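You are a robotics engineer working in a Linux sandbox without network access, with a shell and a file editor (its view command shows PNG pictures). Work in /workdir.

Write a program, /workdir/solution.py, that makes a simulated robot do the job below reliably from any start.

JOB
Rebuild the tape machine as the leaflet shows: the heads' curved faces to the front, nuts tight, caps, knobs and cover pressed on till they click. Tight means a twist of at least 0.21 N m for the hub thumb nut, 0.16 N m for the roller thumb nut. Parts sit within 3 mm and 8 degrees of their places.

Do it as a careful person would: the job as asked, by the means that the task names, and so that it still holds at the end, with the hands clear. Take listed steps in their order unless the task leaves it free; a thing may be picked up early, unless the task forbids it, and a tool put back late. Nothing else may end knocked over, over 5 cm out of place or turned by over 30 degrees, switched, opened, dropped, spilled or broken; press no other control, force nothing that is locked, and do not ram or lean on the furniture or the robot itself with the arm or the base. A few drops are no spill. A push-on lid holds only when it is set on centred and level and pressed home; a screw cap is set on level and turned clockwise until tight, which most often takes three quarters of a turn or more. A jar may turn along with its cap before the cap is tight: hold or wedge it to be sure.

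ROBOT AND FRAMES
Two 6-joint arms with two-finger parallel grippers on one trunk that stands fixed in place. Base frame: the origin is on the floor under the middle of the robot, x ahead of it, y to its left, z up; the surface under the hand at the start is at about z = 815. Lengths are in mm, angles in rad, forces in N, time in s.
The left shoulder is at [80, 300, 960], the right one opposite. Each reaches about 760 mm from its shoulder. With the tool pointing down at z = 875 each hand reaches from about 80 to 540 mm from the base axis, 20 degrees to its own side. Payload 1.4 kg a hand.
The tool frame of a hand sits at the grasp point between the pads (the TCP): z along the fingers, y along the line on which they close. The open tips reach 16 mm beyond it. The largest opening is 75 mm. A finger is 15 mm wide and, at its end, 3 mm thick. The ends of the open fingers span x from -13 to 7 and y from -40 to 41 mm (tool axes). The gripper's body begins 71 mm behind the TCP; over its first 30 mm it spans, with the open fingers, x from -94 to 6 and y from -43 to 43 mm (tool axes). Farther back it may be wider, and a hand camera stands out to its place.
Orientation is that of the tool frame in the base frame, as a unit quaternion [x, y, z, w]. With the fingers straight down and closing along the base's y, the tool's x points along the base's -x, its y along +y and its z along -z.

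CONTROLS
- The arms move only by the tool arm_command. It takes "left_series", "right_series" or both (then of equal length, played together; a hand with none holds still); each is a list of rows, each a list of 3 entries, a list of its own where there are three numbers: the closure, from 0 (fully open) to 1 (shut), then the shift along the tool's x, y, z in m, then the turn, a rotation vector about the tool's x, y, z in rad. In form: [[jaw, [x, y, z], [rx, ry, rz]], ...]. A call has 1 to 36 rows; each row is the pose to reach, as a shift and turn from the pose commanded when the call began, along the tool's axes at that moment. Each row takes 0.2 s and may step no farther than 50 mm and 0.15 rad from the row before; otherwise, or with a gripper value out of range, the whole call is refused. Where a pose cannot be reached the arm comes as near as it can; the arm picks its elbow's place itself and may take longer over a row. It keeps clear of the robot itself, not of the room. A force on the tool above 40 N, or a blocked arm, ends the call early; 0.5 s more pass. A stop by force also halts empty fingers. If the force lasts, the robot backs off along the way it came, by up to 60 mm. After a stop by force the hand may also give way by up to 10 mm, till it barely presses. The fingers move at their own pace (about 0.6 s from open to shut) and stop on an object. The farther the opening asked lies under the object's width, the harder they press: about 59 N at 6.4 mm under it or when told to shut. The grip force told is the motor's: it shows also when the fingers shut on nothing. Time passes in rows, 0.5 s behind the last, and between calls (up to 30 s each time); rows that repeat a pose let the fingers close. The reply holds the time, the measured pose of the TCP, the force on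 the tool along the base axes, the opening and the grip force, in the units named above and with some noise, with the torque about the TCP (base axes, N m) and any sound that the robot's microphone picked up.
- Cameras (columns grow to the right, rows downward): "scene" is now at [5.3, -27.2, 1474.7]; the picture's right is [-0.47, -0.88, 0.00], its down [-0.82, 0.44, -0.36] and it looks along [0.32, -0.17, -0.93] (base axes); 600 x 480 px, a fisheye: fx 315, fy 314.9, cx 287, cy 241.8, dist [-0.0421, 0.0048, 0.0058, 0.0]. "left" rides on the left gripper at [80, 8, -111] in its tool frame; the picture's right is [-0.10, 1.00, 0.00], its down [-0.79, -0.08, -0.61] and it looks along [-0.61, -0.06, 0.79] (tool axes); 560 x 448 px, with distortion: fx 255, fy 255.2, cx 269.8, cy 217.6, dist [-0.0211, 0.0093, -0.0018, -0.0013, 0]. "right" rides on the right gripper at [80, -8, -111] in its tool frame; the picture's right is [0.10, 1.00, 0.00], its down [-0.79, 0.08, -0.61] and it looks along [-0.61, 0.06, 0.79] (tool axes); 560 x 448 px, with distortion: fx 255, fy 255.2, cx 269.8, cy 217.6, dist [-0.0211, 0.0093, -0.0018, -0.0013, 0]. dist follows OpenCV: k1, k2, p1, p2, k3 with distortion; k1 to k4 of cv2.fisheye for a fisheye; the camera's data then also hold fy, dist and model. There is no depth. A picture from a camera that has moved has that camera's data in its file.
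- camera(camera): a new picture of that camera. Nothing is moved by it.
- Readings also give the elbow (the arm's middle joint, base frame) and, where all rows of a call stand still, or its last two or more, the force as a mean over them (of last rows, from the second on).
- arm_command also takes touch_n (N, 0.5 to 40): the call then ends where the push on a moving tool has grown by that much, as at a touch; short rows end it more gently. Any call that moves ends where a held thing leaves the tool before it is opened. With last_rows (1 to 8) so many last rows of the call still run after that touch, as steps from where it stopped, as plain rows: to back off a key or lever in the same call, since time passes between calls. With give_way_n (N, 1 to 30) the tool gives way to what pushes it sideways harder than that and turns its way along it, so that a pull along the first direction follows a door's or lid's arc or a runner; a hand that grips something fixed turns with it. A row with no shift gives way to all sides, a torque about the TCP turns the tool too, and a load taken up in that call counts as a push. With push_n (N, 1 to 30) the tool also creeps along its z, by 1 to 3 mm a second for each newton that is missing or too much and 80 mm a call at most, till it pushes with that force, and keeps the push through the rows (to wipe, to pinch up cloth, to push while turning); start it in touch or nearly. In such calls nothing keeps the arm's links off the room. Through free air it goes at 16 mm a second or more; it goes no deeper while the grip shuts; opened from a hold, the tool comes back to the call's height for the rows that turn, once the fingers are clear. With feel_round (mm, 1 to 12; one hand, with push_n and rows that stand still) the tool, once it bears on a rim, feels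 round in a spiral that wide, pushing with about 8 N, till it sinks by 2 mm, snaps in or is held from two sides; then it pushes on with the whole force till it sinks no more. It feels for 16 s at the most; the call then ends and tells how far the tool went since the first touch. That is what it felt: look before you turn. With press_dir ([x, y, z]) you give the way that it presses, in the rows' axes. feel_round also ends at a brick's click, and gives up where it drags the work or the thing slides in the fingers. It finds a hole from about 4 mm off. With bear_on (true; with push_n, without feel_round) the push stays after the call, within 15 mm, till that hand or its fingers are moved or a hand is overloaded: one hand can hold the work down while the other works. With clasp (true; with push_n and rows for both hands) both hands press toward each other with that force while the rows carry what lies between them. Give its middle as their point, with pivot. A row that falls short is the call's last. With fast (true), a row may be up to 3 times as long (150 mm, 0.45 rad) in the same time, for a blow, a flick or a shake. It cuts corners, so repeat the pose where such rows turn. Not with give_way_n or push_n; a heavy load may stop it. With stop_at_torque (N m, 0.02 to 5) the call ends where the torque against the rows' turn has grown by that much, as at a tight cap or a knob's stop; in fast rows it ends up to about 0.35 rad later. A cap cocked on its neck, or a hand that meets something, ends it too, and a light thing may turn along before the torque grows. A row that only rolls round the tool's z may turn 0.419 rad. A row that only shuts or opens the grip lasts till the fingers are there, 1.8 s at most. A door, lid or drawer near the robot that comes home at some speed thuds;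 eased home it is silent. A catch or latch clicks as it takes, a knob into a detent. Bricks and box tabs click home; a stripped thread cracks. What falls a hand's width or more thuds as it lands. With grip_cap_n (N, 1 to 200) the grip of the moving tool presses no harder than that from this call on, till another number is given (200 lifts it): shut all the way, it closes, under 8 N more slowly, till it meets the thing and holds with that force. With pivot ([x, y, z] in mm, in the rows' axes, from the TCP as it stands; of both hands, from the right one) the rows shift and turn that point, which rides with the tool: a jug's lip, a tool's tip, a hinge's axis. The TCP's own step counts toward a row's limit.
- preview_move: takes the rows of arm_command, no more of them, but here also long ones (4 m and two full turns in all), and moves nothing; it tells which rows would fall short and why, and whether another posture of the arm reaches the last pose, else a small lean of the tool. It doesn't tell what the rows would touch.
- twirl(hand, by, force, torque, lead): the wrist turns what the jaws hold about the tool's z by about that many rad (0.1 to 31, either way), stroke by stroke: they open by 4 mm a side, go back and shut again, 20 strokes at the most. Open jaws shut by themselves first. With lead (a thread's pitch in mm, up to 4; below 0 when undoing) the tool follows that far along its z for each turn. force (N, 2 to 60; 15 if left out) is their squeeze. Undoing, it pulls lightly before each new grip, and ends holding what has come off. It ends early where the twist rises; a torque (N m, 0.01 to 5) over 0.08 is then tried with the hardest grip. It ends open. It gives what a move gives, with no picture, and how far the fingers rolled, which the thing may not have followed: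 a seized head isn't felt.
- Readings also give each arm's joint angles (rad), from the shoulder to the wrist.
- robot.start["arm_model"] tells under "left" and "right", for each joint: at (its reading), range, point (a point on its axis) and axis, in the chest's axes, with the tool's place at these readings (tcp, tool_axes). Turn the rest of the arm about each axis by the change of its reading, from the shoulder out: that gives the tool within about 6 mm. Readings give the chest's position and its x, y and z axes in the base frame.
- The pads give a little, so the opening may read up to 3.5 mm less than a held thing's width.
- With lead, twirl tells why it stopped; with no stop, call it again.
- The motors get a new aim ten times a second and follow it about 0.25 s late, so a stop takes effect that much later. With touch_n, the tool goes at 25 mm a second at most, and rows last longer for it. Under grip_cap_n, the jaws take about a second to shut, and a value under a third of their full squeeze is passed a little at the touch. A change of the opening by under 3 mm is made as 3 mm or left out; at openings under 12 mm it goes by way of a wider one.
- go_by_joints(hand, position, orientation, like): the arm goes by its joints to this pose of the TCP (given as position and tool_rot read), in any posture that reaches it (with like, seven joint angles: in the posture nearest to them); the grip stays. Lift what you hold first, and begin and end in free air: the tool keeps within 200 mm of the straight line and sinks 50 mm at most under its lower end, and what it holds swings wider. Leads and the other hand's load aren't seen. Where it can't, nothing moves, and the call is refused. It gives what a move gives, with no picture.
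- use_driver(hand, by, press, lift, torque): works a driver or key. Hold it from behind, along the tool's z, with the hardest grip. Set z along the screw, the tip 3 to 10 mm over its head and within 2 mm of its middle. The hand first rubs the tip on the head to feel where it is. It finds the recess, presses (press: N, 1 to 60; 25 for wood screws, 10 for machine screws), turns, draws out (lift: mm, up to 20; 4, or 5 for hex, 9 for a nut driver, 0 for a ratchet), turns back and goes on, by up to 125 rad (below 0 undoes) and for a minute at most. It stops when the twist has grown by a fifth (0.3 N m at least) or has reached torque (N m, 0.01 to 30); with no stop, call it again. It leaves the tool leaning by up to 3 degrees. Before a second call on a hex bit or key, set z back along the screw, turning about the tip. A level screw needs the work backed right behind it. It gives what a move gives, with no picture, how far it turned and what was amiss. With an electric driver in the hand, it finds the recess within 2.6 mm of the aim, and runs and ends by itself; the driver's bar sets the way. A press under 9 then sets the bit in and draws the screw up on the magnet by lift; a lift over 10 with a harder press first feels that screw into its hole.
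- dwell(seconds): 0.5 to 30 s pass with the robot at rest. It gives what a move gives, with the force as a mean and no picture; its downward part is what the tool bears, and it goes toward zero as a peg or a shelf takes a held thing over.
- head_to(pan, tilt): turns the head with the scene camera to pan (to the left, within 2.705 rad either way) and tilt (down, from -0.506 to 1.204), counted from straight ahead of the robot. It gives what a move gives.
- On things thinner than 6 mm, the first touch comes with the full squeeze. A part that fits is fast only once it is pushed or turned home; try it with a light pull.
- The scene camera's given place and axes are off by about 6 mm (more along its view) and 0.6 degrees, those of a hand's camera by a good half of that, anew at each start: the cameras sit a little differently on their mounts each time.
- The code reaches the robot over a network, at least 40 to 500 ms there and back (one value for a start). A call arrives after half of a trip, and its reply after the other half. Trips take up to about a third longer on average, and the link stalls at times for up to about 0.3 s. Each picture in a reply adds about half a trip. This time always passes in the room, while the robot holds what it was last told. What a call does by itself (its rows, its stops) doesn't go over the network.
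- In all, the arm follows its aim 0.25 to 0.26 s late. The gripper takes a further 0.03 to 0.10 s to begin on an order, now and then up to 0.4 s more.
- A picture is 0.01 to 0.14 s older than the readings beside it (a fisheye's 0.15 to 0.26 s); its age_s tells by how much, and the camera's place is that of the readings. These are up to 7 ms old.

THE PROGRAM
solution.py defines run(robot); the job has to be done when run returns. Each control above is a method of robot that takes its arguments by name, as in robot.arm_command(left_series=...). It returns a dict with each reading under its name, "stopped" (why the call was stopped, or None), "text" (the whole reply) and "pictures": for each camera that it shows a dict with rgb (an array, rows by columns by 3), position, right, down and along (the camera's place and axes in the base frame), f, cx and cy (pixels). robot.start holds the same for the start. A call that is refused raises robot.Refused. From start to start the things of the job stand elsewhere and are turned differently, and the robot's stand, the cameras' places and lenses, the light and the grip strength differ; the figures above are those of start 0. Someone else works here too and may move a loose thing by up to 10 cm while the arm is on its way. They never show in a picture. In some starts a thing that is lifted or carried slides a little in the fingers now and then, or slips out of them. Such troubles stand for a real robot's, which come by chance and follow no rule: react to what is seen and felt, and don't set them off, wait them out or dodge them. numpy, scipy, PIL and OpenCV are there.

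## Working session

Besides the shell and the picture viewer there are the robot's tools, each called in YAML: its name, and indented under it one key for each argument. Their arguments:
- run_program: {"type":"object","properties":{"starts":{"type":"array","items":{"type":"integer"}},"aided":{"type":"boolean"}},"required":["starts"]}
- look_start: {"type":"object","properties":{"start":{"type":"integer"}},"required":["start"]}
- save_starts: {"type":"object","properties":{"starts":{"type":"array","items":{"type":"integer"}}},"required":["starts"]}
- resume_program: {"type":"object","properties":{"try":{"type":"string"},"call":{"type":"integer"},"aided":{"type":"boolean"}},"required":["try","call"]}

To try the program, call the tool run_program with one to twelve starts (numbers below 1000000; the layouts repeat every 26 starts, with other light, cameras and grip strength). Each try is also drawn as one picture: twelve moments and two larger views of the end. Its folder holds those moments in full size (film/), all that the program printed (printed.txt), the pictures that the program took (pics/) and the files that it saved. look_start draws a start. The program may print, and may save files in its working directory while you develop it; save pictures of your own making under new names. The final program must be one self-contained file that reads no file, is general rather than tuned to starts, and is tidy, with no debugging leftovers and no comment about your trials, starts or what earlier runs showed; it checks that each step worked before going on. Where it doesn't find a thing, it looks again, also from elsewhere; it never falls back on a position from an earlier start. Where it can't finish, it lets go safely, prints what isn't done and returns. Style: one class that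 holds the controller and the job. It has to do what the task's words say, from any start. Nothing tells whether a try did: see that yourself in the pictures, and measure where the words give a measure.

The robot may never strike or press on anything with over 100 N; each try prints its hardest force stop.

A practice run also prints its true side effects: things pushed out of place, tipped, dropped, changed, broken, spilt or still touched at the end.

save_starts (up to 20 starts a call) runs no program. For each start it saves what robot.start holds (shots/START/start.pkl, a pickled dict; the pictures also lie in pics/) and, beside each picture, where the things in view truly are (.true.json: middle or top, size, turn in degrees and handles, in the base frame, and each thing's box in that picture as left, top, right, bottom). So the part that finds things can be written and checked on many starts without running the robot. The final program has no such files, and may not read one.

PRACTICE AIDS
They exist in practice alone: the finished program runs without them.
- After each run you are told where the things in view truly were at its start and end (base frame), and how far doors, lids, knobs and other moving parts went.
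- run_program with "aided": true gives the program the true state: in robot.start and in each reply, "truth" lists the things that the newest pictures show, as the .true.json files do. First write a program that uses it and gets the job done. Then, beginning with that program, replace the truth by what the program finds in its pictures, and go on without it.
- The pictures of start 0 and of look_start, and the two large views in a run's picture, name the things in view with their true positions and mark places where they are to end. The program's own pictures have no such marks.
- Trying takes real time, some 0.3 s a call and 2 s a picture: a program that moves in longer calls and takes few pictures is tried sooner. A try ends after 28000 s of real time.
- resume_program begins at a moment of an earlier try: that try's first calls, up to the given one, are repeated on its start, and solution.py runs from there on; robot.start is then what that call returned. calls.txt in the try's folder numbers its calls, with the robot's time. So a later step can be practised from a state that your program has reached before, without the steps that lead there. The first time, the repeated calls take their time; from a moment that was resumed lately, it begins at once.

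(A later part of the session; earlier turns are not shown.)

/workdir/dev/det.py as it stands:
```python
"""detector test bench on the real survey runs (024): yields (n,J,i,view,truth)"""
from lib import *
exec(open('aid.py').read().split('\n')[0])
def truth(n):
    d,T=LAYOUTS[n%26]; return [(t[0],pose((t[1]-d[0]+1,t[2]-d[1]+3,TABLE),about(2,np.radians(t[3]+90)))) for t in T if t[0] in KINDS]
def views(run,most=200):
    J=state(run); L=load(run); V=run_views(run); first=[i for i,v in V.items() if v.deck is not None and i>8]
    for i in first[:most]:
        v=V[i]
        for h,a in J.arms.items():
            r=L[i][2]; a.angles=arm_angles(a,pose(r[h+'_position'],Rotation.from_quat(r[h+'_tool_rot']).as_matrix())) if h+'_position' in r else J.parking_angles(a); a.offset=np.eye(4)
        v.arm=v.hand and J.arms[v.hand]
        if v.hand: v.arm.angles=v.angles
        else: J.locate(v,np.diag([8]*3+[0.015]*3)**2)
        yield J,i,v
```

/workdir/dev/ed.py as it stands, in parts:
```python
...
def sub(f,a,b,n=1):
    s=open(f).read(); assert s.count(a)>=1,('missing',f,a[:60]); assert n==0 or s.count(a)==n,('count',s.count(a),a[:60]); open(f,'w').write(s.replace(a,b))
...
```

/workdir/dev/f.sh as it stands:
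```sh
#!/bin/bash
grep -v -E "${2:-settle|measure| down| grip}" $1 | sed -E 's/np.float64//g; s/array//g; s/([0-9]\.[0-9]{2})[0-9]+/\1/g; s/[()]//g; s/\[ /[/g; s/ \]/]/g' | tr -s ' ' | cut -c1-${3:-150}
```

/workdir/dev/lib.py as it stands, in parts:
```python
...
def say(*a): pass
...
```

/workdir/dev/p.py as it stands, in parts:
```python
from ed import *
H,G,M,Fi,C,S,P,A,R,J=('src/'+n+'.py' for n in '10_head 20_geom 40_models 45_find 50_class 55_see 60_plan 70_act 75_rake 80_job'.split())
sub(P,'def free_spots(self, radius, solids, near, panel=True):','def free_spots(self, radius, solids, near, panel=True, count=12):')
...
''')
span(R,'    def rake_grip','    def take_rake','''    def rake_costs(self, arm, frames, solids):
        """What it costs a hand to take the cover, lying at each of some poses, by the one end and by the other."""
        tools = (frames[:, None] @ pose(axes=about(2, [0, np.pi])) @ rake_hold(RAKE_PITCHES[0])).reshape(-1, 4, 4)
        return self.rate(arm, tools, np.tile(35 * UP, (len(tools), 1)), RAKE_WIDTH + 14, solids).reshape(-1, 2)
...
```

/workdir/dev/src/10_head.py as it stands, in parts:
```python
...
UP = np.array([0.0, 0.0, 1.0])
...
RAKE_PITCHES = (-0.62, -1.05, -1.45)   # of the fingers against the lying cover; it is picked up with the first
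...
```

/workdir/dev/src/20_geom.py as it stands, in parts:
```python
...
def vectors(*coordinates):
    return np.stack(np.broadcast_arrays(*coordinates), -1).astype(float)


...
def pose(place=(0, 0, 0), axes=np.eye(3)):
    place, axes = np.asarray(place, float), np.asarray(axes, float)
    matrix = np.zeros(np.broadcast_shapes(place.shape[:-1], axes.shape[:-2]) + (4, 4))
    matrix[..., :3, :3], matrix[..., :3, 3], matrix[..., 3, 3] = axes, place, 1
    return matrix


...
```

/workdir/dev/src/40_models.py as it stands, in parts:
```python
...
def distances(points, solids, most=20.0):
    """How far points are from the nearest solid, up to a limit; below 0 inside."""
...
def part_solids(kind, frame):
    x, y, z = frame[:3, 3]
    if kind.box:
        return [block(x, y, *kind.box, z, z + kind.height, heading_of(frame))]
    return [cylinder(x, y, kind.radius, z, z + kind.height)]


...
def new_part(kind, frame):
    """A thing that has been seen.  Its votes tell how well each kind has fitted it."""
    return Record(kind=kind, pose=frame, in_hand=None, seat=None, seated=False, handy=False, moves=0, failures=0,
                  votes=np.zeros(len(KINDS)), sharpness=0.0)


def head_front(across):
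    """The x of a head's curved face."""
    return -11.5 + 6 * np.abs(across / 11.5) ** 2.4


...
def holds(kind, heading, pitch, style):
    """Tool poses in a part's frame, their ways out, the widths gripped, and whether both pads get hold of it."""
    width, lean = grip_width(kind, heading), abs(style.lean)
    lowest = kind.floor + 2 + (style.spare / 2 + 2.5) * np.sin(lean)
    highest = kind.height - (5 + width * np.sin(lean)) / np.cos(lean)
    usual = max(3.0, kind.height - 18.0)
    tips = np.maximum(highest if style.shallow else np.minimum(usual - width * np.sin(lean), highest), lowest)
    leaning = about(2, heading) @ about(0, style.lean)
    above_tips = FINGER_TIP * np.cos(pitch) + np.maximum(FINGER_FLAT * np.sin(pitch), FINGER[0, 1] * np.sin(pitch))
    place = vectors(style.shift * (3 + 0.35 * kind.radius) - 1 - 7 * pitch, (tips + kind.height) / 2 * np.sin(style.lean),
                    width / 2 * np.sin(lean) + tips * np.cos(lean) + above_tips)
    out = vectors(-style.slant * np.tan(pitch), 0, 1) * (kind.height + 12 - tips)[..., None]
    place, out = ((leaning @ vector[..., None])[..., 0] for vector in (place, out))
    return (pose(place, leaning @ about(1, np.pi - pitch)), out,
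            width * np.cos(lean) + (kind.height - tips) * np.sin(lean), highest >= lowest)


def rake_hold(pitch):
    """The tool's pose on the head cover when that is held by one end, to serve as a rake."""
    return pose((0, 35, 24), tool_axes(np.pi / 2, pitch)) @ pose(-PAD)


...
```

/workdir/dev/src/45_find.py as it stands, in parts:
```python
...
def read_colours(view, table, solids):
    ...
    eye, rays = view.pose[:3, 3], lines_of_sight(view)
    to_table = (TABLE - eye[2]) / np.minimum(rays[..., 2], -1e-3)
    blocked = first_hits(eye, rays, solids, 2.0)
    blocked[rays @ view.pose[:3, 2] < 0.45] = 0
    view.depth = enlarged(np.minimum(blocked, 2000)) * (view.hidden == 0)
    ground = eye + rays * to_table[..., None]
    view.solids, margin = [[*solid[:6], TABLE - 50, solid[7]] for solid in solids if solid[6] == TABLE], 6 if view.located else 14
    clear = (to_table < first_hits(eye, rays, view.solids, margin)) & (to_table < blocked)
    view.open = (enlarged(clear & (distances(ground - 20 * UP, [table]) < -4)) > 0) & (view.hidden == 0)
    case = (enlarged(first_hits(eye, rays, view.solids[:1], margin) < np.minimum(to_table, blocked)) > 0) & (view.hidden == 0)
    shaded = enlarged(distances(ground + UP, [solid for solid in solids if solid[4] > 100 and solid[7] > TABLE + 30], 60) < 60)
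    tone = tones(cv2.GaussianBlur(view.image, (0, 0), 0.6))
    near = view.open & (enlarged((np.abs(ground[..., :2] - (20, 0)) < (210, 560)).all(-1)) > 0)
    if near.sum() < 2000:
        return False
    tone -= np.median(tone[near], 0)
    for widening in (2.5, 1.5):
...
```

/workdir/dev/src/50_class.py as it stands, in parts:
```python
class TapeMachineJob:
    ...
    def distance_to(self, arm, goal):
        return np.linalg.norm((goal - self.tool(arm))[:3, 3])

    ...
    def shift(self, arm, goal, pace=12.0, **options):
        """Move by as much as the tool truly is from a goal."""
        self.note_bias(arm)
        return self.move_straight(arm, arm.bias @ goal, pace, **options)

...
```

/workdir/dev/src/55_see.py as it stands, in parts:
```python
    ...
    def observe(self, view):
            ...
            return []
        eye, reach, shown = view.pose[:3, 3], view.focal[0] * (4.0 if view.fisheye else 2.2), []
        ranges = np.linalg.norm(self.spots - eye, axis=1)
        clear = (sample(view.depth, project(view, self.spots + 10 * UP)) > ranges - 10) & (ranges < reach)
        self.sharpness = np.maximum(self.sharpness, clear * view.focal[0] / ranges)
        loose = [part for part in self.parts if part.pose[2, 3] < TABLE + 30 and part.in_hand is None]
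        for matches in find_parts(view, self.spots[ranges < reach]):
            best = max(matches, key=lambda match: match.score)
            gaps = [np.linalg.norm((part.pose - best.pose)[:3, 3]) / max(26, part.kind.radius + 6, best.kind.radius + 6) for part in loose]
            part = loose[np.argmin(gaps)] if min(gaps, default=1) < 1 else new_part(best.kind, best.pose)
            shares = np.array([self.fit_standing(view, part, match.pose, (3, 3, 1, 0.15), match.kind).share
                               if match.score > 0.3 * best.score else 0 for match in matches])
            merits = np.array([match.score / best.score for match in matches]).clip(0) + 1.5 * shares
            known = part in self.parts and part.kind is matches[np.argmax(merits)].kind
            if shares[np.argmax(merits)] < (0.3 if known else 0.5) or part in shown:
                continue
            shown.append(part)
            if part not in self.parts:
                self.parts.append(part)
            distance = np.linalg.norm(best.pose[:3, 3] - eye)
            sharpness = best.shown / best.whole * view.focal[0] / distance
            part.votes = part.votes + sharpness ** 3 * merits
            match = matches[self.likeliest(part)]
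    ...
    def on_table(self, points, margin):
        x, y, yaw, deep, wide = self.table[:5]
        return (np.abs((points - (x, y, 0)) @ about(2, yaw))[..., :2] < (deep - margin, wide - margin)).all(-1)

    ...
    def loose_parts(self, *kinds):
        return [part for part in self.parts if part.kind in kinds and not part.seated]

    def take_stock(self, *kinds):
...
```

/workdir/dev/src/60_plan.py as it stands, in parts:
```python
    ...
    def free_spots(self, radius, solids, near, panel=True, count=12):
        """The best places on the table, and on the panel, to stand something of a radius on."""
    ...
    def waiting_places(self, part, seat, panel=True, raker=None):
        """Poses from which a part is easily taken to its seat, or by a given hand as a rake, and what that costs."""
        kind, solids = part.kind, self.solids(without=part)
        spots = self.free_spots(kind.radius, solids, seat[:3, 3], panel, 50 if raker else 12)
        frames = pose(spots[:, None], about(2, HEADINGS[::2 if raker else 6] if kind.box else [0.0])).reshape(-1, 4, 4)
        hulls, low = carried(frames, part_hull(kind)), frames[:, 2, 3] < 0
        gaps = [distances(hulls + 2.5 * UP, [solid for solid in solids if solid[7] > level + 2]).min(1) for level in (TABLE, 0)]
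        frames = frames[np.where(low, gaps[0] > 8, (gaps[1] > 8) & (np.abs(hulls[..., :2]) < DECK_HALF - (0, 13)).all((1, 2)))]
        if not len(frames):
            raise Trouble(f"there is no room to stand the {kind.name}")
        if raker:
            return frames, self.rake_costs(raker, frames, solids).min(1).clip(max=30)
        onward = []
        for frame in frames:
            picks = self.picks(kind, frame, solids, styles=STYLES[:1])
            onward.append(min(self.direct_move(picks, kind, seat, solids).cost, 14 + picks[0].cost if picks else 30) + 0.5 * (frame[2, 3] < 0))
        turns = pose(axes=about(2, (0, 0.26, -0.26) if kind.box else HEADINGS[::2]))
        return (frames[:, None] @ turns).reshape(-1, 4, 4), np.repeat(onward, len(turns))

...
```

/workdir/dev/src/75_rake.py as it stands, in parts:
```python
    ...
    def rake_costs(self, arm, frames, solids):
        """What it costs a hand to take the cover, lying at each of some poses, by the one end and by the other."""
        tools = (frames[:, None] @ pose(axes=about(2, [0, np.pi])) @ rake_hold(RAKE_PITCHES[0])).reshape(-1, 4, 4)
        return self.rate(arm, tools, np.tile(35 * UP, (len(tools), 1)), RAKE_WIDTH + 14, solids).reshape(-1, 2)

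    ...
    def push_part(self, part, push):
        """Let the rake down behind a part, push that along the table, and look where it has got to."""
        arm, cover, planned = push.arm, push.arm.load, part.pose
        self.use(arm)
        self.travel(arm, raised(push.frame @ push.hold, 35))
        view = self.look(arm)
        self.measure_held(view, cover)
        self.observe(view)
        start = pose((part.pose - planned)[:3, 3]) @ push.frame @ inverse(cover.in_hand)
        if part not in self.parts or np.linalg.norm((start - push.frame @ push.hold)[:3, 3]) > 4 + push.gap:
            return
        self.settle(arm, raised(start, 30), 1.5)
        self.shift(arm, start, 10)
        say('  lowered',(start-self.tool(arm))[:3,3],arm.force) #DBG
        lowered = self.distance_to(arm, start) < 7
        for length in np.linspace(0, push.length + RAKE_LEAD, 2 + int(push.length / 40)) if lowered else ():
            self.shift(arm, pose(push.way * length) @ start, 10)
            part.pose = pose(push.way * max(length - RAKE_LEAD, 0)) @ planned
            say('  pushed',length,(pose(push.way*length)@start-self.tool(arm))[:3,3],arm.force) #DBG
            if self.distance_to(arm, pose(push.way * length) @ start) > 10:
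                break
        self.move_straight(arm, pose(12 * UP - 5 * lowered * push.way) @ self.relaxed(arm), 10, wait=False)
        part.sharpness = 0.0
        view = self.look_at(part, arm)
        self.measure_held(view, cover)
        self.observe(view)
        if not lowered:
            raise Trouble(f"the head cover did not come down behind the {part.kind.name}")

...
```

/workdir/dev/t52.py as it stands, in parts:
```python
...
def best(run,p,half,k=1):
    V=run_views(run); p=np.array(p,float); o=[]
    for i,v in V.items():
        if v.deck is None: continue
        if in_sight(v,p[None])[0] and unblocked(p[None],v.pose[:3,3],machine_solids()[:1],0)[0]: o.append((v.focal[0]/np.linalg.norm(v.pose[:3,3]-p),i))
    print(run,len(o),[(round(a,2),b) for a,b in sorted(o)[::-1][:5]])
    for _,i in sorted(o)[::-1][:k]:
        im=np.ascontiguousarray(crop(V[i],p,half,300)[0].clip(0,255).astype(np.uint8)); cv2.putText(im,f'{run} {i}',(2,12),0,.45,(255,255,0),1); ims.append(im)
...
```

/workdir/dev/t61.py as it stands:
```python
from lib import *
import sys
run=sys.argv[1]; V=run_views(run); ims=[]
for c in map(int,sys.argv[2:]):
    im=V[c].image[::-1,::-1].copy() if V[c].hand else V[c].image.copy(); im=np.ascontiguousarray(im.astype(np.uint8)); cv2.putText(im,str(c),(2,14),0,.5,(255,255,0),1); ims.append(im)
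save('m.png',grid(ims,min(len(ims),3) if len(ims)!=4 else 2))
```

```bash
cd /workdir/dev; cat ed.py; cp -r src src_026; python3 - <<'E'
from ed import *
# same thing?
sub('55_see','''            gaps = [np.linalg.norm((part.pose - best.pose)[:3, 3]) / max(26, part.kind.radius + 6, best.kind.radius + 6) for part in loose]
            part = loose[np.argmin(gaps)] if min(gaps, default=1) < 1 else new_part(best.kind, best.pose)
''','''            gaps = [apart(part, best) for part in loose]
            part = loose[np.argmin(gaps)] if min(gaps, default=1) < 1 else new_part(best.kind, best.pose)
''')
sub('55_see','''            if shares[np.argmax(merits)] < (0.3 if known else 0.5) or part in shown:''','''            if shares[np.argmax(merits)] < (0.3 if known else 0.5) or part in shown or not self.on_table(best.pose[:3, 3], 20):''')
sub('40_models','''def head_front(across):''','''def apart(first, second):
    """Under 1 where two sightings lie so near that they must be of one thing."""
    small, large = sorted((first, second), key=lambda thing: thing.kind.radius)
    outside = distances(small.pose[:3, 3] + 7 * UP, part_solids(large.kind, large.pose))
    return min(np.linalg.norm((small.pose - large.pose)[:3, 3]) / 26, 0.5 + outside / 12)


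def head_front(across):''')
sub('45_find','(distances(ground - 20 * UP, [table]) < -4)','(distances(ground - 20 * UP, [table]) < -10)')
sub('55_see','''        return [part for part in self.parts if part.kind in kinds and not part.seated]
''','''        """The parts of some kinds that are still to be fitted: first a held one, then those that have been seen best."""
        return sorted((part for part in self.parts if part.kind in kinds and not part.seated),
                      key=lambda part: (part.in_hand is None, -part.sharpness))
''')
sub('40_models','''    place = vectors(style.shift * (3 + 0.35 * kind.radius) - 1 - 7 * pitch, (tips + kind.height) / 2 * np.sin(style.lean),''','''    shift = max(style.shift * (3 + 0.35 * kind.radius), -np.inf if kind.box else -7.5)
    place = vectors(shift - 1 - 7 * pitch, (tips + kind.height) / 2 * np.sin(style.lean),''')
# hand-over
sub('60_plan','spots = self.free_spots(kind.radius, solids, seat[:3, 3], panel, 50 if raker else 12)','spots = self.free_spots((kind.box or [kind.radius])[0] + 3, solids, seat[:3, 3], panel, 70 if raker else 12)')
sub('60_plan','''            return frames, self.rake_costs(raker, frames, solids).min(1).clip(max=30)
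''','''            plain = np.min([self.rake_costs(raker, frames, solids, pitch) for pitch in (0.0, 0.4)], (0, 2))
            return frames, np.minimum(self.rake_costs(raker, frames, solids).min(1), 12 + plain)
''')
sub('75_rake','def rake_costs(self, arm, frames, solids):','def rake_costs(self, arm, frames, solids, pitch=RAKE_PITCHES[0]):')
sub('75_rake','@ rake_hold(RAKE_PITCHES[0])).reshape(-1, 4, 4)','@ rake_hold(pitch)).reshape(-1, 4, 4)')
sub('75_rake','''        self.shift(arm, start, 10)
        say('  lowered\'''','''        self.shift(arm, start, 10)
        if self.distance_to(arm, start) > 4:
            self.shift(arm, start, 10)
        say('  lowered\'''')
E
grep -n "inf" src/60_plan.py | head -30; sed -n 1,200p fake.py
```

```text
"""tiny edit helpers: from ed import *"""
def sub(f,a,b,n=1):
    s=open(f).read(); assert s.count(a)>=1,('missing',f,a[:60]); assert n==0 or s.count(a)==n,('count',s.count(a),a[:60]); open(f,'w').write(s.replace(a,b))
def span(f,a,z,b):
    s=open(f).read(); i=s.index(a); j=s.index(z,i+1) if z else len(s); open(f,'w').write(s[:i]+b+s[j:])
36:    def rate(self, arm, tools, outs, openings, solids, limits=np.inf):
49:        return np.where(gaps > LEAST_GAP, costs + (np.maximum(7 - gaps, 0) / 2.2) ** 2, np.inf)
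62:            extra = np.where(firm & (openings <= FULL_OPENING), style.cost + 3 * (sides % 1 > 0), np.inf)
86:        best = Record(cost=np.inf, pick=None, direct=True)
133:        best, solids = Record(cost=np.inf, pick=None, direct=False), self.solids(without=part)
174:        up, down, best = [arm_angles(arm, arm.aim)], [angles_for(arm, goal)], (-np.inf, None)
"""offline fake robot: kinematics, crude contacts, ray-cast pictures.  python3 fake.py [-v] [-e events] layout..."""
import sys,time,lib,traceback
from lib import *
exec(open('aid.py').read().split('\n')[0])
START=pickle.load(open('/workdir/shots/12/start.pkl','rb'))
TT=tones(np.array([55.,100,140]))
def paint(n):
    m,r,g=TT+PAINTS[n][:3]; return np.exp([m+r/2-g/3,m+2*g/3,m-r/2-g/3])-8
def cast(o,d,shape,size):
    with np.errstate(all='ignore'):
        lo,hi=(size[0]-o)/d,(size[1]-o)/d; a,b=np.minimum(lo,hi),np.maximum(lo,hi)
        if shape=='cyl':
            A=d[...,0]**2+d[...,1]**2; B=o[0]*d[...,0]+o[1]*d[...,1]; D=B*B-A*(o[0]**2+o[1]**2-size[1][0]**2); q=np.sqrt(D)
            a[...,0]=a[...,1]=(-B-q)/A; b[...,0]=b[...,1]=(-B+q)/A
        t=a.max(-1); return np.where((t<b.min(-1))&(t>0),t,np.inf),a.argmax(-1)
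def part_prims(k,F):
    top,side,patch=(paint(k.paints[i]) for i in (0,1,-1)); out=[]
    if k.box:
        d,w=k.box; head=k.name!='head cover'
        out.append((F,'box',((-5.5 if head else -d,-w,0),(d,w,k.height)),top,side))
        if head:
            for y in (11.3,10,8.3,6,3.5): out.append((F,'box',((head_front(y-.6),-y,0),(-5.5,y,k.height)),patch,patch*.7))
        return out
    P=k.profile
    for (r0,z0,_),(r1,z1,_) in zip(P,P[1:]):
        if z1>z0:
            n=1 if abs(r1-r0)<.6 else 3
            for i in range(n): r=r0+(r1-r0)*(i+.5)/n; out.append((F,'cyl',((-r,-r,z0+(z1-z0)*i/n),(r,r,z0+(z1-z0)*(i+1)/n)),top,side))
    if k.name=='pinch roller': out.append((F,'cyl',((-9.3,-9.3,-.02),(9.3,9.3,20.02)),patch,patch))
    out.append((F,'cyl',((-4.1,-4.1,-.04),(4.1,4.1,k.height+.04 if P[-1,0] else 1)),side*.35,side*.35))
    return out
class Fake:
    Refused=Refused
    def __init__(s,n,seed=0,events=''):
        s.rng=R=np.random.default_rng(seed*100+n); s.t=0; s.log=[]; s.events=events; s.bumps=[]; s.calls=0; s.pics=0; s.keep=None
        d,T=LAYOUTS[n%26]; s.deck=pose((*d,815.)); s.start=START; J=TapeMachineJob(s); s.arms=J.arms; s.parts=[]; s.pan,s.tilt=0,1.2; s.clear=J.clearance
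        s.fix=machine_solids()+[block(0,0,2000,2000,TABLE-100,TABLE),block(-d[0],-d[1],163,420,-37,40)]; I=np.eye(4); c=lambda *a:np.array(a,float)
        s.static=[(I,'box',((-215,-670,-110),(495,670,TABLE)),c(55,100,140),c(40,60,80)),(I,'box',((-124.7,-187.5,TABLE),(124.3,187.5,0)),c(170,168,155),c(30,30,32)),
            (I,'box',((-57,-50,0),(-23.2,50,3.56)),c(170,125,25),c(110,80,15)),(inverse(s.deck),'box',((-163,-420,778),(163,420,855)),c(50,50,52),c(35,35,35))]
        for y in (1,-1):
            s.static+=[(I,'box',((-125,min(y*187.5,y*199.6),TABLE),(125,max(y*187.5,y*199.6),1.44)),c(130,80,55),c(100,55,35)),(pose((59.9,y*29.94,0)),'box',((-17.24,-27.27,0),(17.24,27.27,3.69)),c(25,25,25),c(20,20,20)),
              (pose((59.96,y*29.94,0)),'box',((-15.15,-25.2,0),(15.15,25.2,3.72)),c(235,230,190),c(20,20,20)),(pose((55,y*115,0)),'cyl',((-36.3,-36.3,0),(36.3,36.3,.01)),c(70,70,70),c(70,70,70)),(pose((55,y*115,0)),'cyl',((-35.3,-35.3,0),(35.3,35.3,.02)),c(170,168,155),c(170,168,155))]
        for pl,r,h in POSTS:
            for p in pl: s.static.append((pose((*p,0)),'cyl',((-r,-r,0),(r,r,h)),c(150,150,150),c(110,110,110)))
        for name,x,y,yaw in T:
            F=pose((x-d[0],y-d[1],TABLE),about(2,np.radians(yaw+90)))
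            if name in KINDS: s.parts.append(Record(kind=KINDS[name],pose=F,seat=None,home=False,turned=0,held=None))
            elif name=='leaflet':
                s.static.append((F@pose((-96,0,0),about(1,.42)),'box',((0,-210,0),(3,210,290)),c(230,230,220),c(225,225,215))); s.fix+=leaflet_solids(F@pose((-96,0,0)))
            elif 'spool' in name or 'reel' in name: s.static.append((F,'cyl',((-89,-89,0),(89,89,14)),c(200,50,40),c(120,40,40))); s.fix.append(cylinder(*F[:2,3],89,TABLE,TABLE+14))
        for name,places,z in LEAFLET_STEPS:
            for _ in range(len(places)-sum(p.kind.name==name for p in s.parts)): s.parts.append(Record(kind=KINDS[name],pose=s.free_spot(np.array([0,R.choice([-330,330]),TABLE]),120,30),seat=None,home=False,turned=0,held=None))
        s.seats=[(name,pose((*p,z))) for name,places,z in LEAFLET_STEPS for p in places]
        for a in s.arms.values():
            a.base=inverse(s.deck); a.errors=ARM_ERRORS*R.normal(size=25)*.6; a.cmd=a.reading; a.q=a.angles.copy(); a.fric=R.uniform(.001,.005,6); a.op=75.; a.load=a.nut=None; a.mz=0; a.stick=None
        s.start={**START,**s.reply()}
    def solids(s,*skip): return s.fix+[o for p in s.parts if not p.held and not any(p is k for k in skip) for o in s.psol(p)]
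    def psol(s,p):
        if p.pose[2,2]>.99: return part_solids(p.kind,p.pose)
        h=carried(p.pose,part_hull(p.kind)); (x,y),(a,b),t=cv2.minAreaRect(h[:,:2].astype(np.float32)); return [block(x,y,a/2,b/2,h[:,2].min(),h[:,2].max(),np.radians(t))]
    def free_spot(s,c,r,room,skip=None):
        while True:
            p=c+np.r_[s.rng.uniform(-r,r,2),0]
            if distances(p[None]+5*UP,[o for o in s.solids(skip) if o[7]>TABLE],99)[0]>room and p[0]>-190: return pose(p,about(2,s.rng.uniform(0,6.3)))
            r+=.5
    def reply(s,stopped=None,text=''):
        r=dict(stopped=stopped,text=text,time=s.t,pictures={}); s.log.append(0)
        for h,a in s.arms.items():
            T=arm_frames(a,getattr(a,'qr',a.q))[0]; r.update({h+'_position':T[:3,3].round(1),h+'_tool_rot':Rotation.from_matrix(T[:3,:3]).as_quat(),h+'_gripper_width':a.op,h+'_contact_force':[0,0,0],h+'_moment':[0,0,a.mz]})
        return r
    def floor(s,p,F):
        """height at which a part at this pose is borne"""
        if p.seat is None and F[2,2]>.9 and F[2,3]>-5:
            for name,S in s.seats:
                miss=np.hypot(*(F-S)[:2,3]); top=S[2,3]+entry_height(S)
                if name==p.kind.name and miss<12 and F[2,3]>top-15:
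                    if F[2,3]>=top or miss>1.25 or p.kind.box and abs(wrap(heading_of(F)*(1+(name=='head cover'))))>.15 or getattr(p,'ontop',0): p.ontop=F[2,3]<top; return top
                    p.seat=S; p.past=False
        if p.seat is not None:
            S=p.seat; top=S[2,3]+entry_height(S)
            if F[2,3]>top: p.seat=None; return top
            if p.kind.fit=='screw': return top-3.7-(top-3.7-S[2,3])*min(p.turned/37.7,1)
            if p.kind.fit=='click' and not p.home: return S[2,3]+1
            if p.kind.name in('pinch roller','reel table','hub adaptor') and not p.past:
                if F[2,3]>=top-12 or np.hypot(*(F-S)[:2,3])>.9 or getattr(p,'ontop',0): p.ontop=F[2,3]<top-12; return top-12
                p.past=True
            return S[2,3]
        return (0 if (np.abs(F[:2,3])<DECK_HALF).all() else TABLE)+F[2,3]-carried(F,part_hull(p.kind))[:,2].min()
    def rest(s,p,random=False):
        F=p.pose; ups=np.vstack([UP,-UP,np.eye(3)[:2],-np.eye(3)[:2]]) if p.kind.box else np.array([UP,-UP,unit(F[2,:3]*(1,1,0)+(1e-3,0,0))])
        u=ups[s.rng.integers(len(ups))] if random else ups[np.argmax(ups@F[2,:3])]; c=F[:3,3]+F[:3,2]*p.kind.height/2
        R=Rotation.align_vectors([UP],[F[:3,:3]@u])[0].as_matrix()@F[:3,:3]; p.pose=pose(c-R[:,2]*p.kind.height/2,R)
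        if p.seat is not None:
            p.pose[:2,3]=p.seat[:2,3]; p.past=p.past or s.rng.random()<.7
        p.ontop=1; p.pose[2,3]=s.floor(p,p.pose)
    def arm_command(s,left_series=None,right_series=None,fast=False,stop_at_torque=None,grip_cap_n=None):
        a=s.arms['left' if left_series else 'right']; rows=left_series or right_series; c0=a.cmd; s.t+=.8; s.calls+=1; text=''; last=c0; face=np.full((1,3),1e3)
        assert 0<len(rows)<=36
        for jaw,sh,rv in rows:
            g=c0@from_twist(np.r_[np.array(sh)*1000,rv]); st=to_twist(inverse(last)@g); last=g
            if np.linalg.norm(st[:3])>50*(1+2*fast) or np.linalg.norm(st[3:])>.15*(1+2*fast) or not 0<=jaw<=1: raise Refused(f'step {st}')
        for jaw,sh,rv in rows:
            s.t+=.2; g=c0@from_twist(np.r_[np.array(sh)*1000,rv]); q=arm_angles(a,g); lim=a.limits.copy(); lim[0,2]=.2; qc=np.clip(q,*lim); a.cmd=arm_frames(a,qc)[0]
            if np.abs(a.cmd-g).max()>.5: text+=f'out of reach, approached as far as the arm can: joint {np.abs(q-qc).argmax()} short {np.abs(a.cmd-g).max():.0f}\n'
            elif body_room(a,q[None])[0]<-2 and a.stick is None: s.bumps.append(f'body@{s.t:.0f}')
            before=true_tool(a,getattr(a,'qr',a.q)); a.q=np.clip(a.q,qc-a.fric,qc+a.fric); T=true_tool(a,a.q); p=a.load; want=75*(1-jaw); skip=[p,a.nut]
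            if p and grip_cap_n==10:
                pad=carried(T,PAD[None])[0]; L=T@p.held[0]; k=pitch_of(inverse(p.held[0]))-pitch_of(inverse(p.pose)@T); p.held[0]=pose(PAD,about(1,-k))@pose(-PAD)@p.held[0]
            if p and p.kind is COVER:
                h=carried(p.pose,part_hull(COVER)); h=h[h[:,2]<TABLE+25]; h2=carried(T@p.held[0],part_hull(COVER)); v=unit((h2.mean(0)-carried(p.pose,part_hull(COVER)).mean(0))*(1,1,0))
                face=carried(T@p.held[0],vectors(np.linspace(-20.5,20.5,9)[:,None],np.array([-50,50])[:,None,None],np.linspace(0,34,8)).reshape(-1,3))
                for o in s.parts:
                    if not o.held and o.pose[2,3]==TABLE:
                        for _ in range(40):
                            if distances(face,s.psol(o)).min()>0: break
                            o.pose=pose(v)@o.pose
            if p:
                F=T@p.held[0]; lift=max(0,s.floor(p,F)-F[2,3]); T=raised(T,lift)
                if lift>12 and p.seat is not None:
                    a.stick=a.stick or (before,p); T=a.stick[0]
                    if lift>55 and p.kind.fit=='click' and not p.home: p.home=True; text+='heard: snap\n'
                else: a.stick=None
                p.pose=T@p.held[0]
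                if p.pose[2,3]>p.held[1]+70 and p.seat is None and not p.held[2]:
                    p.held[2]=True; u=s.rng.random()
                    if 's' in s.events and u<.25: p.held[0]=inverse(T)@raised(p.pose,-5); say('   [slip]')
                    elif ('d' in s.events or 'D' in s.events) and u>.85:
                        p.held=a.load=None; p.pose[:2,3]=s.free_spot(p.pose[:3,3]*(1,1,0)+TABLE*UP,40,p.kind.radius+8,p)[:2,3]; s.rest(p,'D' in s.events); a.op=0; a.qr=a.q; a.cmd=arm_frames(a,a.q)[0]; say('   [drop]',p.pose[2,:3],p.pose[:3,3])
                        return s.reply('the held thing left the tool','heard: thud')
            elif a.nut:
                n=a.nut; n.turned-=wrap(heading_of(T)-heading_of(before)); n.turned=min(n.turned,38.2); n.pose[2,3]=s.floor(n,n.pose); a.mz=.06+max(0,n.turned-37.7)*1.5; n.home=n.turned>37.7+n.kind.torque/1.5
            elif a.op<1:
                tip=carried(T,np.array([(0,0,FINGER_TIP)]))[0]
                for o in s.parts:
                    if o.seat is not None and o.kind.fit=='click' and (a.stick is not None and a.stick[1] is o or a.stick is None and np.hypot(*(tip-o.pose[:3,3])[:2])<12):
                        depth=o.pose[2,3]+o.kind.height-tip[2]; skip.append(o)
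                        if depth>0:
                            a.stick=a.stick or (before,o); T=a.stick[0]
                            if depth>45 and not o.home: o.home=True; o.pose[2,3]=o.seat[2,3]; text+='heard: snap\n'
                        else: a.stick=None
            a.qr=angles_for(a,T)
            if want>a.op and (p or a.nut):
                if p:
                    p.held=None; z=p.pose[2,3]; s.rest(p)
                    if z-p.pose[2,3]>15 and p.seat is None: s.bumps.append(f'let fall {p.kind.name}')
                a.load=a.nut=a.stick=None; a.mz=0
            if not(a.load or a.nut):
                for o in s.parts if want<a.op else ():
                    L=inverse(T)@o.pose; H=carried(L,part_hull(o.kind)); c=H.mean(0); w=np.ptp(H[:,1]) if o.kind.box or abs(L[1,2])>.5 else o.kind.grip
                    if not o.held and abs(c[1])<a.op/2+3 and H[:,0].min()<3 and H[:,0].max()>-12 and abs(c[0])<o.kind.radius+4 and -35<H[:,2].min()<FINGER_TIP-2 and want<w and (o.seat is None or not any(k.seat is not None and np.hypot(*(k.seat-o.seat)[:2,3])<3 and k.seat[2,3]>o.seat[2,3] for k in s.parts)):
                        skip.append(o)
                        if o.kind.box:
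                            L=pose(c)@pose(axes=Rotation.align_vectors([[0,1,0]],[L[:3,np.argmax(abs(L[1,:3]))]*np.sign(L[1,np.argmax(abs(L[1,:3]))])])[0].as_matrix())@pose(-c)@L if np.abs(L[1,:3]).max()<.999 else L
                            w=np.ptp(carried(L,part_hull(o.kind))[:,1])
                        want=w-1.5
                        if o.seat is not None and o.kind.fit=='screw': a.nut=o
                        else: L[1,3]-=c[1]; o.held=[L,o.pose[2,3],False]; a.load=o; o.ontop=0
                        s.t+=.4; break
                a.op=want
            if 'm' in s.events and not a.load and s.rng.random()<.02:
                for o in s.parts:
                    if o.pose[2,3]==TABLE and 100<np.linalg.norm((o.pose-T)[:3,3])<200 and not getattr(s,'moved',0)>2 and a.op>10:
                        s.moved=getattr(s,'moved',0)+1; o.pose=s.free_spot(o.pose[:3,3],70,o.kind.radius+25,o); say('   [moved]',o.kind.name,o.pose[:2,3]); break
            load=a.load and a.load.seat is None and not a.load.ontop and carried(a.load.held[0],part_hull(a.load.kind))
            skip+=[o for o in s.parts if a.load and a.load.kind is COVER and o.pose[2,3]==TABLE and distances(face,s.psol(o)).min()<4]
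            gap=s.clear(a,a.qr[None],a.op,s.solids(*skip),load if isinstance(load,np.ndarray) else None)[0]
            if gap<-1.5 and a.stick is None and gap<body_room(a,a.qr[None])[0]-1.5: s.bumps.append(f'{gap:.0f}@{s.t:.0f}'); say('   [bump]',round(gap,1),T[:3,3].round(),a.op)
            if stop_at_torque and a.mz>stop_at_torque+.06: a.cmd=arm_frames(a,a.qr)[0]; return s.reply('torque',text)
        return s.reply(None,text)
    def head_to(s,pan,tilt): s.pan,s.tilt=pan,tilt; s.t+=1.7; return s.reply()
    def dwell(s,seconds): s.t+=seconds+1; return s.reply()
    def camera(s,camera):
        P=dict(START['pictures'][camera]); s.t+=.4; s.pics+=1
        if camera=='scene':
            R=about(2,s.pan)@about(1,s.tilt)@np.array([[0,0,1],[-1,0,0],[0,-1,0.]]); told=pose(about(2,s.pan)@(30,-22,1480),R); true=inverse(s.deck)@told@from_twist((3,-2,4,.006,-.005,.003))
        else:
            a=s.arms[camera]; q=getattr(a,'qr',a.q); told=arm_frames(a,q)[0]@a.mount; T=true_tool(a,q); true=T@true_mount(a,a.errors[16:22])
        v=Record(image=np.zeros(P['rgb'].shape,np.float32),pose=true,focal=np.array([P['f'],P['fy']]),centre=np.array([P['cx'],P['cy']]),fisheye=P['model']=='fisheye',distortion=np.array(P['dist']))
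        H,W=v.image.shape[:2]
        if not hasattr(s,'rays'+camera):
            big=Record(**{**vars(v),'image':np.zeros((2*H,2*W)),'focal':2*v.focal,'centre':2*v.centre+.5,'pose':np.eye(4)}); setattr(s,'rays'+camera,lines_of_sight(big).astype(np.float32))
        rays=getattr(s,'rays'+camera); Z=np.full((H,W),np.inf,np.float32); im=v.image; im[:]=(150,125,90)
        for F,shape,size,top,side in s.static+[x for p in s.parts for x in part_prims(p.kind,p.pose)]:
            size=np.array(size,np.float32); C=carried(F,np.array([(x,y,z) for x in np.linspace(*size[:,0],3) for y in np.linspace(*size[:,1],3) for z in size[:,2]])); z=(C-true[:3,3])@true[:3,2]
            if z.max()<0: continue
            px=project(v,C); x0,y0,x1,y1=(0,0,W,H) if z.min()<40 or np.ptp(size,axis=0).max()>200 else np.r_[px.min(0)-4,px.max(0)+5].astype(int).clip(0,(W,H,W,H))
            if x1<=x0 or y1<=y0: continue
            L=(inverse(F)@true).astype(np.float32); t,face=cast(L[:3,3],rays[y0:y1,x0:x1]@L[:3,:3].T,shape,size); m=t<Z[y0:y1,x0:x1]
            Z[y0:y1,x0:x1][m]=t[m]; lit=(face[m]==2) if abs(F[2,2])>.7 else (face[m]!=2); im[y0:y1,x0:x1][m]=np.where(lit[:,None],top,side)
        if camera!='scene':
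            m=outlines(v,[carried(T,b+np.outer(np.sign(b[:,1]),(0,.2,0))) for b in gripper_bodies(a.op)])>0; im[m&(Z>(125 if a.load else 60))]=(32,32,34)
        im=(cv2.GaussianBlur(im,(0,0),.7)+s.rng.normal(0,1.5,im.shape)).clip(0,255).astype(np.uint8); s.keep=im
        P.update(rgb=im,position=told[:3,3],right=told[:3,0],down=told[:3,1],along=told[:3,2]); r=s.reply(); r['pictures']={camera:P}; return r
    def verdict(s):
        bad=[p.kind.name for p in s.parts if p.seat is None or abs(p.pose[2,3]-p.seat[2,3])>1 or p.kind.fit!='loose' and not p.home]
        return f"sim {s.t:.0f}s calls {s.calls} pics {s.pics} bad {bad if len(bad)<4 else len(bad)} bumps {len(s.bumps)} {s.bumps[:5]}"
def _rec(m):
    def f(J,*a,**k): v=m(J,*a,**k); v.call=len(J.robot.log); return v
    return f
TapeMachineJob.look=_rec(TapeMachineJob.look); TapeMachineJob.check=lambda J,p:''Traceback (most recent call last):
  File "<stdin>", line 3, in <module>
  File "/workdir/dev/ed.py", line 3, in sub
    s=open(f).read(); assert s.count(a)>=1,('missing',f,a[:60]); assert n==0 or s.count(a)==n,('count',s.count(a),a[:60]); open(f,'w').write(s.replace(a,b))
      ~~~~^^^
FileNotFoundError: [Errno 2] No such file or directory: '55_see'
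```

```bash
cd /workdir/dev; cat > ed.py <<'E'
"""tiny edit helpers: from ed import *"""
import os
def _f(f): return f if os.path.exists(f) else f'/workdir/dev/src/{f}.py'
def sub(f,a,b,n=1):
    f=_f(f); s=open(f).read(); assert s.count(a)>=1,('missing',f,a[:60]); assert n==0 or s.count(a)==n,('count',s.count(a),a[:60]); open(f,'w').write(s.replace(a,b))
def span(f,a,z,b):
    f=_f(f); s=open(f).read(); i=s.index(a); j=s.index(z,i+1) if z else len(s); open(f,'w').write(s[:i]+b+s[j:])
E
tail -3 /tmp/bash_jobs.1000/c2a70cec16e9/stdout; python3 - <<'E'
from ed import *
sub('55_see','''            gaps = [np.linalg.norm((part.pose - best.pose)[:3, 3]) / max(26, part.kind.radius + 6, best.kind.radius + 6) for part in loose]
''','''            gaps = [apart(part, best) for part in loose]
''')
sub('55_see','''            if shares[np.argmax(merits)] < (0.3 if known else 0.5) or part in shown:''','''            if shares[np.argmax(merits)] < (0.3 if known else 0.5) or part in shown or not self.on_table(best.pose[:3, 3], 20):''')
sub('40_models','''def head_front(across):''','''def apart(first, second):
    """Under 1 where two sightings lie so near that they must be of one thing."""
    small, large = sorted((first, second), key=lambda thing: thing.kind.radius)
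    outside = distances(small.pose[:3, 3] + 7 * UP, part_solids(large.kind, large.pose))
    return min(np.linalg.norm((small.pose - large.pose)[:3, 3]) / 26, 0.5 + outside / 12)


def head_front(across):''')
sub('45_find','(distances(ground - 20 * UP, [table]) < -4)','(distances(ground - 20 * UP, [table]) < -10)')
sub('55_see','''        return [part for part in self.parts if part.kind in kinds and not part.seated]
''','''        """The parts of some kinds that are still to be fitted: first a held one, then those that have been seen best."""
        return sorted((part for part in self.parts if part.kind in kinds and not part.seated),
                      key=lambda part: (part.in_hand is None, -part.sharpness))
''')
sub('40_models','''    place = vectors(style.shift * (3 + 0.35 * kind.radius) - 1 - 7 * pitch, (tips + kind.height) / 2 * np.sin(style.lean),''','''    shift = max(style.shift * (3 + 0.35 * kind.radius), -np.inf if kind.box else -7.5)
    place = vectors(shift - 1 - 7 * pitch, (tips + kind.height) / 2 * np.sin(style.lean),''')
sub('60_plan','spots = self.free_spots(kind.radius, solids, seat[:3, 3], panel, 50 if raker else 12)','spots = self.free_spots((kind.box or [kind.radius])[0] + 3, solids, seat[:3, 3], panel, 70 if raker else 12)')
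sub('60_plan','''            return frames, self.rake_costs(raker, frames, solids).min(1).clip(max=30)
''','''            plain = np.min([self.rake_costs(raker, frames, solids, pitch) for pitch in (0.0, 0.4)], (0, 2))
            return frames, np.minimum(self.rake_costs(raker, frames, solids).min(1), 12 + plain)
''')
sub('75_rake','def rake_costs(self, arm, frames, solids):','def rake_costs(self, arm, frames, solids, pitch=RAKE_PITCHES[0]):')
sub('75_rake','@ rake_hold(RAKE_PITCHES[0])).reshape(-1, 4, 4)','@ rake_hold(pitch)).reshape(-1, 4, 4)')
sub('75_rake','''        self.shift(arm, start, 10)
        say('  lowered\'''','''        self.shift(arm, start, 10)
        if self.distance_to(arm, start) > 4:
            self.shift(arm, start, 10)
        say('  lowered\'''')
E
sed -n 200,240p fake.py | cut -c1-250; cat t55.py | head -30 | cut -c1-220
```

```text
09_327s.png
10_421s.png
11_441s.png
TapeMachineJob.look=_rec(TapeMachineJob.look); TapeMachineJob.check=lambda J,p:''
if __name__=='__main__':
    A=sys.argv[1:]; ev=A[A.index('-e')+1] if '-e' in A else ''
    for n in [int(x) for x in A if x.isdigit()]:
        out=open(f'fk/{n}.txt','w',buffering=1); say=lib.say=lambda *a:print(*a,file=out); lib.print=lambda *a:print('PRINT',*a,file=out)
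        t0=time.time(); F=Fake(n,n//26,ev)
        try:
            J=TapeMachineJob(F)
            if '-k' in A:
                k0,k1=map(int,A[A.index('-k')+1].split(':')); J.get_ready(); J.clear_awkward_parts()
                for name,places,z in LEAFLET_STEPS[:k0]:
                    for pl,p,q in zip(places,[p for p in F.parts if p.kind.name==name],J.loose_parts(KINDS[name])): p.seat=q.seat=pose((*pl,z)); p.pose=p.seat.copy(); q.pose=p.seat.copy(); p.home=q.seated=p.past=True
                for name,places,z in LEAFLET_STEPS[k0:k1]: J.fit_all(KINDS[name],[pose((*p,z)) for p in places])
            else: J.run()
        except Exception: say(traceback.format_exc()); print(traceback.format_exc()[-500:])
        if F.keep is not None: save(f'fk/{n}.png',F.keep)
        txt=open(f'fk/{n}.txt').read(); print(n,f'{time.time()-t0:.0f}s',F.verdict(),'troubles',txt.count('TROUBLE'),'changed',txt.count('changed'),'search',txt.count('search'),[l[6:120] for l in txt.split('\n') if 'Stopped' in l],flush=True)
"""per-view detection over the 024 survey runs: python3 t55.py tag layouts..."""
from det import *
import sys
rows=[]
for n in map(int,sys.argv[2:]):
    T=truth(n); seen=set()
    for J,i,v in views(f'024_start{n}',24):
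        if n==2 and not seen: J.table=block(157.5,0,332.5,668,TABLE-100,TABLE)
        seen.add(i); J.parts=[]; sp=plan_grid((-400,-800),(500,800),4,TABLE).reshape(-1,3)
        if len(seen)==1: J.spots=sp[J.on_table(sp,6)&(distances(sp+10*UP,J.fixtures,8)>4)&(sp[:,0]<330)]; J.sharpness=np.zeros(len(J.spots))
        for p in J.observe(v):
            d,k=min((np.linalg.norm((F-p.pose)[:2,3]),j) for j,(k,F) in enumerate(T))
            rows.append((n,i,k if d<25 else None,p.kind.name,T[k][0],d,p.pose[:2,3].round(),v.fisheye))
pickle.dump(rows,open(f'det_{sys.argv[1]}.pkl','wb'))
```

```bash
cd /workdir/dev; (OMP_NUM_THREADS=1 python3 fake.py -k 0:0 6 9 23 > fk/a.log 2>&1 &) ; OMP_NUM_THREADS=1 python3 t61.py 026_start10 64 67 75;  ./f.sh ../runs/026_start10/out.txt XXX 200 | tail -12
```

```text
 search ['hub thumb nut'] 4 6633
 search ['hub thumb nut'] 5 4437
== aside head cover 283.9 59 [-177. -422.] 'right', 12.7, 13.7, [ 0., -300., -75.]
 measure 61 False [3.1 1.9 1.9] [1.3 4.3 -0.1 0. -0.] 114 117
 settle [0.94 -1.94 -4.67]
 settle [-0.31 -0.08 -1.34]
 measure 64 False [4.7 2.2 2.4] [0.2 1.3 -0.5 -0. -0.] 7 107
 down [2.6 0.17 -0.49]
 grip 33.2 63.6 [-0.29 0.13 0.57]
 held 67 True [-1.5 -0.7 -12.1] [-0.1 0.1 -1.6 -0.2] 8 117 
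END 329.5 ['guide roller', [-145.0, -11.0], 'head cover', [-233.0, 95.0]]
REAL 702 {'arm_command': 160, 'head_to': 8, 'dwell': 4, 'camera': 33} cpu 219 sim 329.5
```

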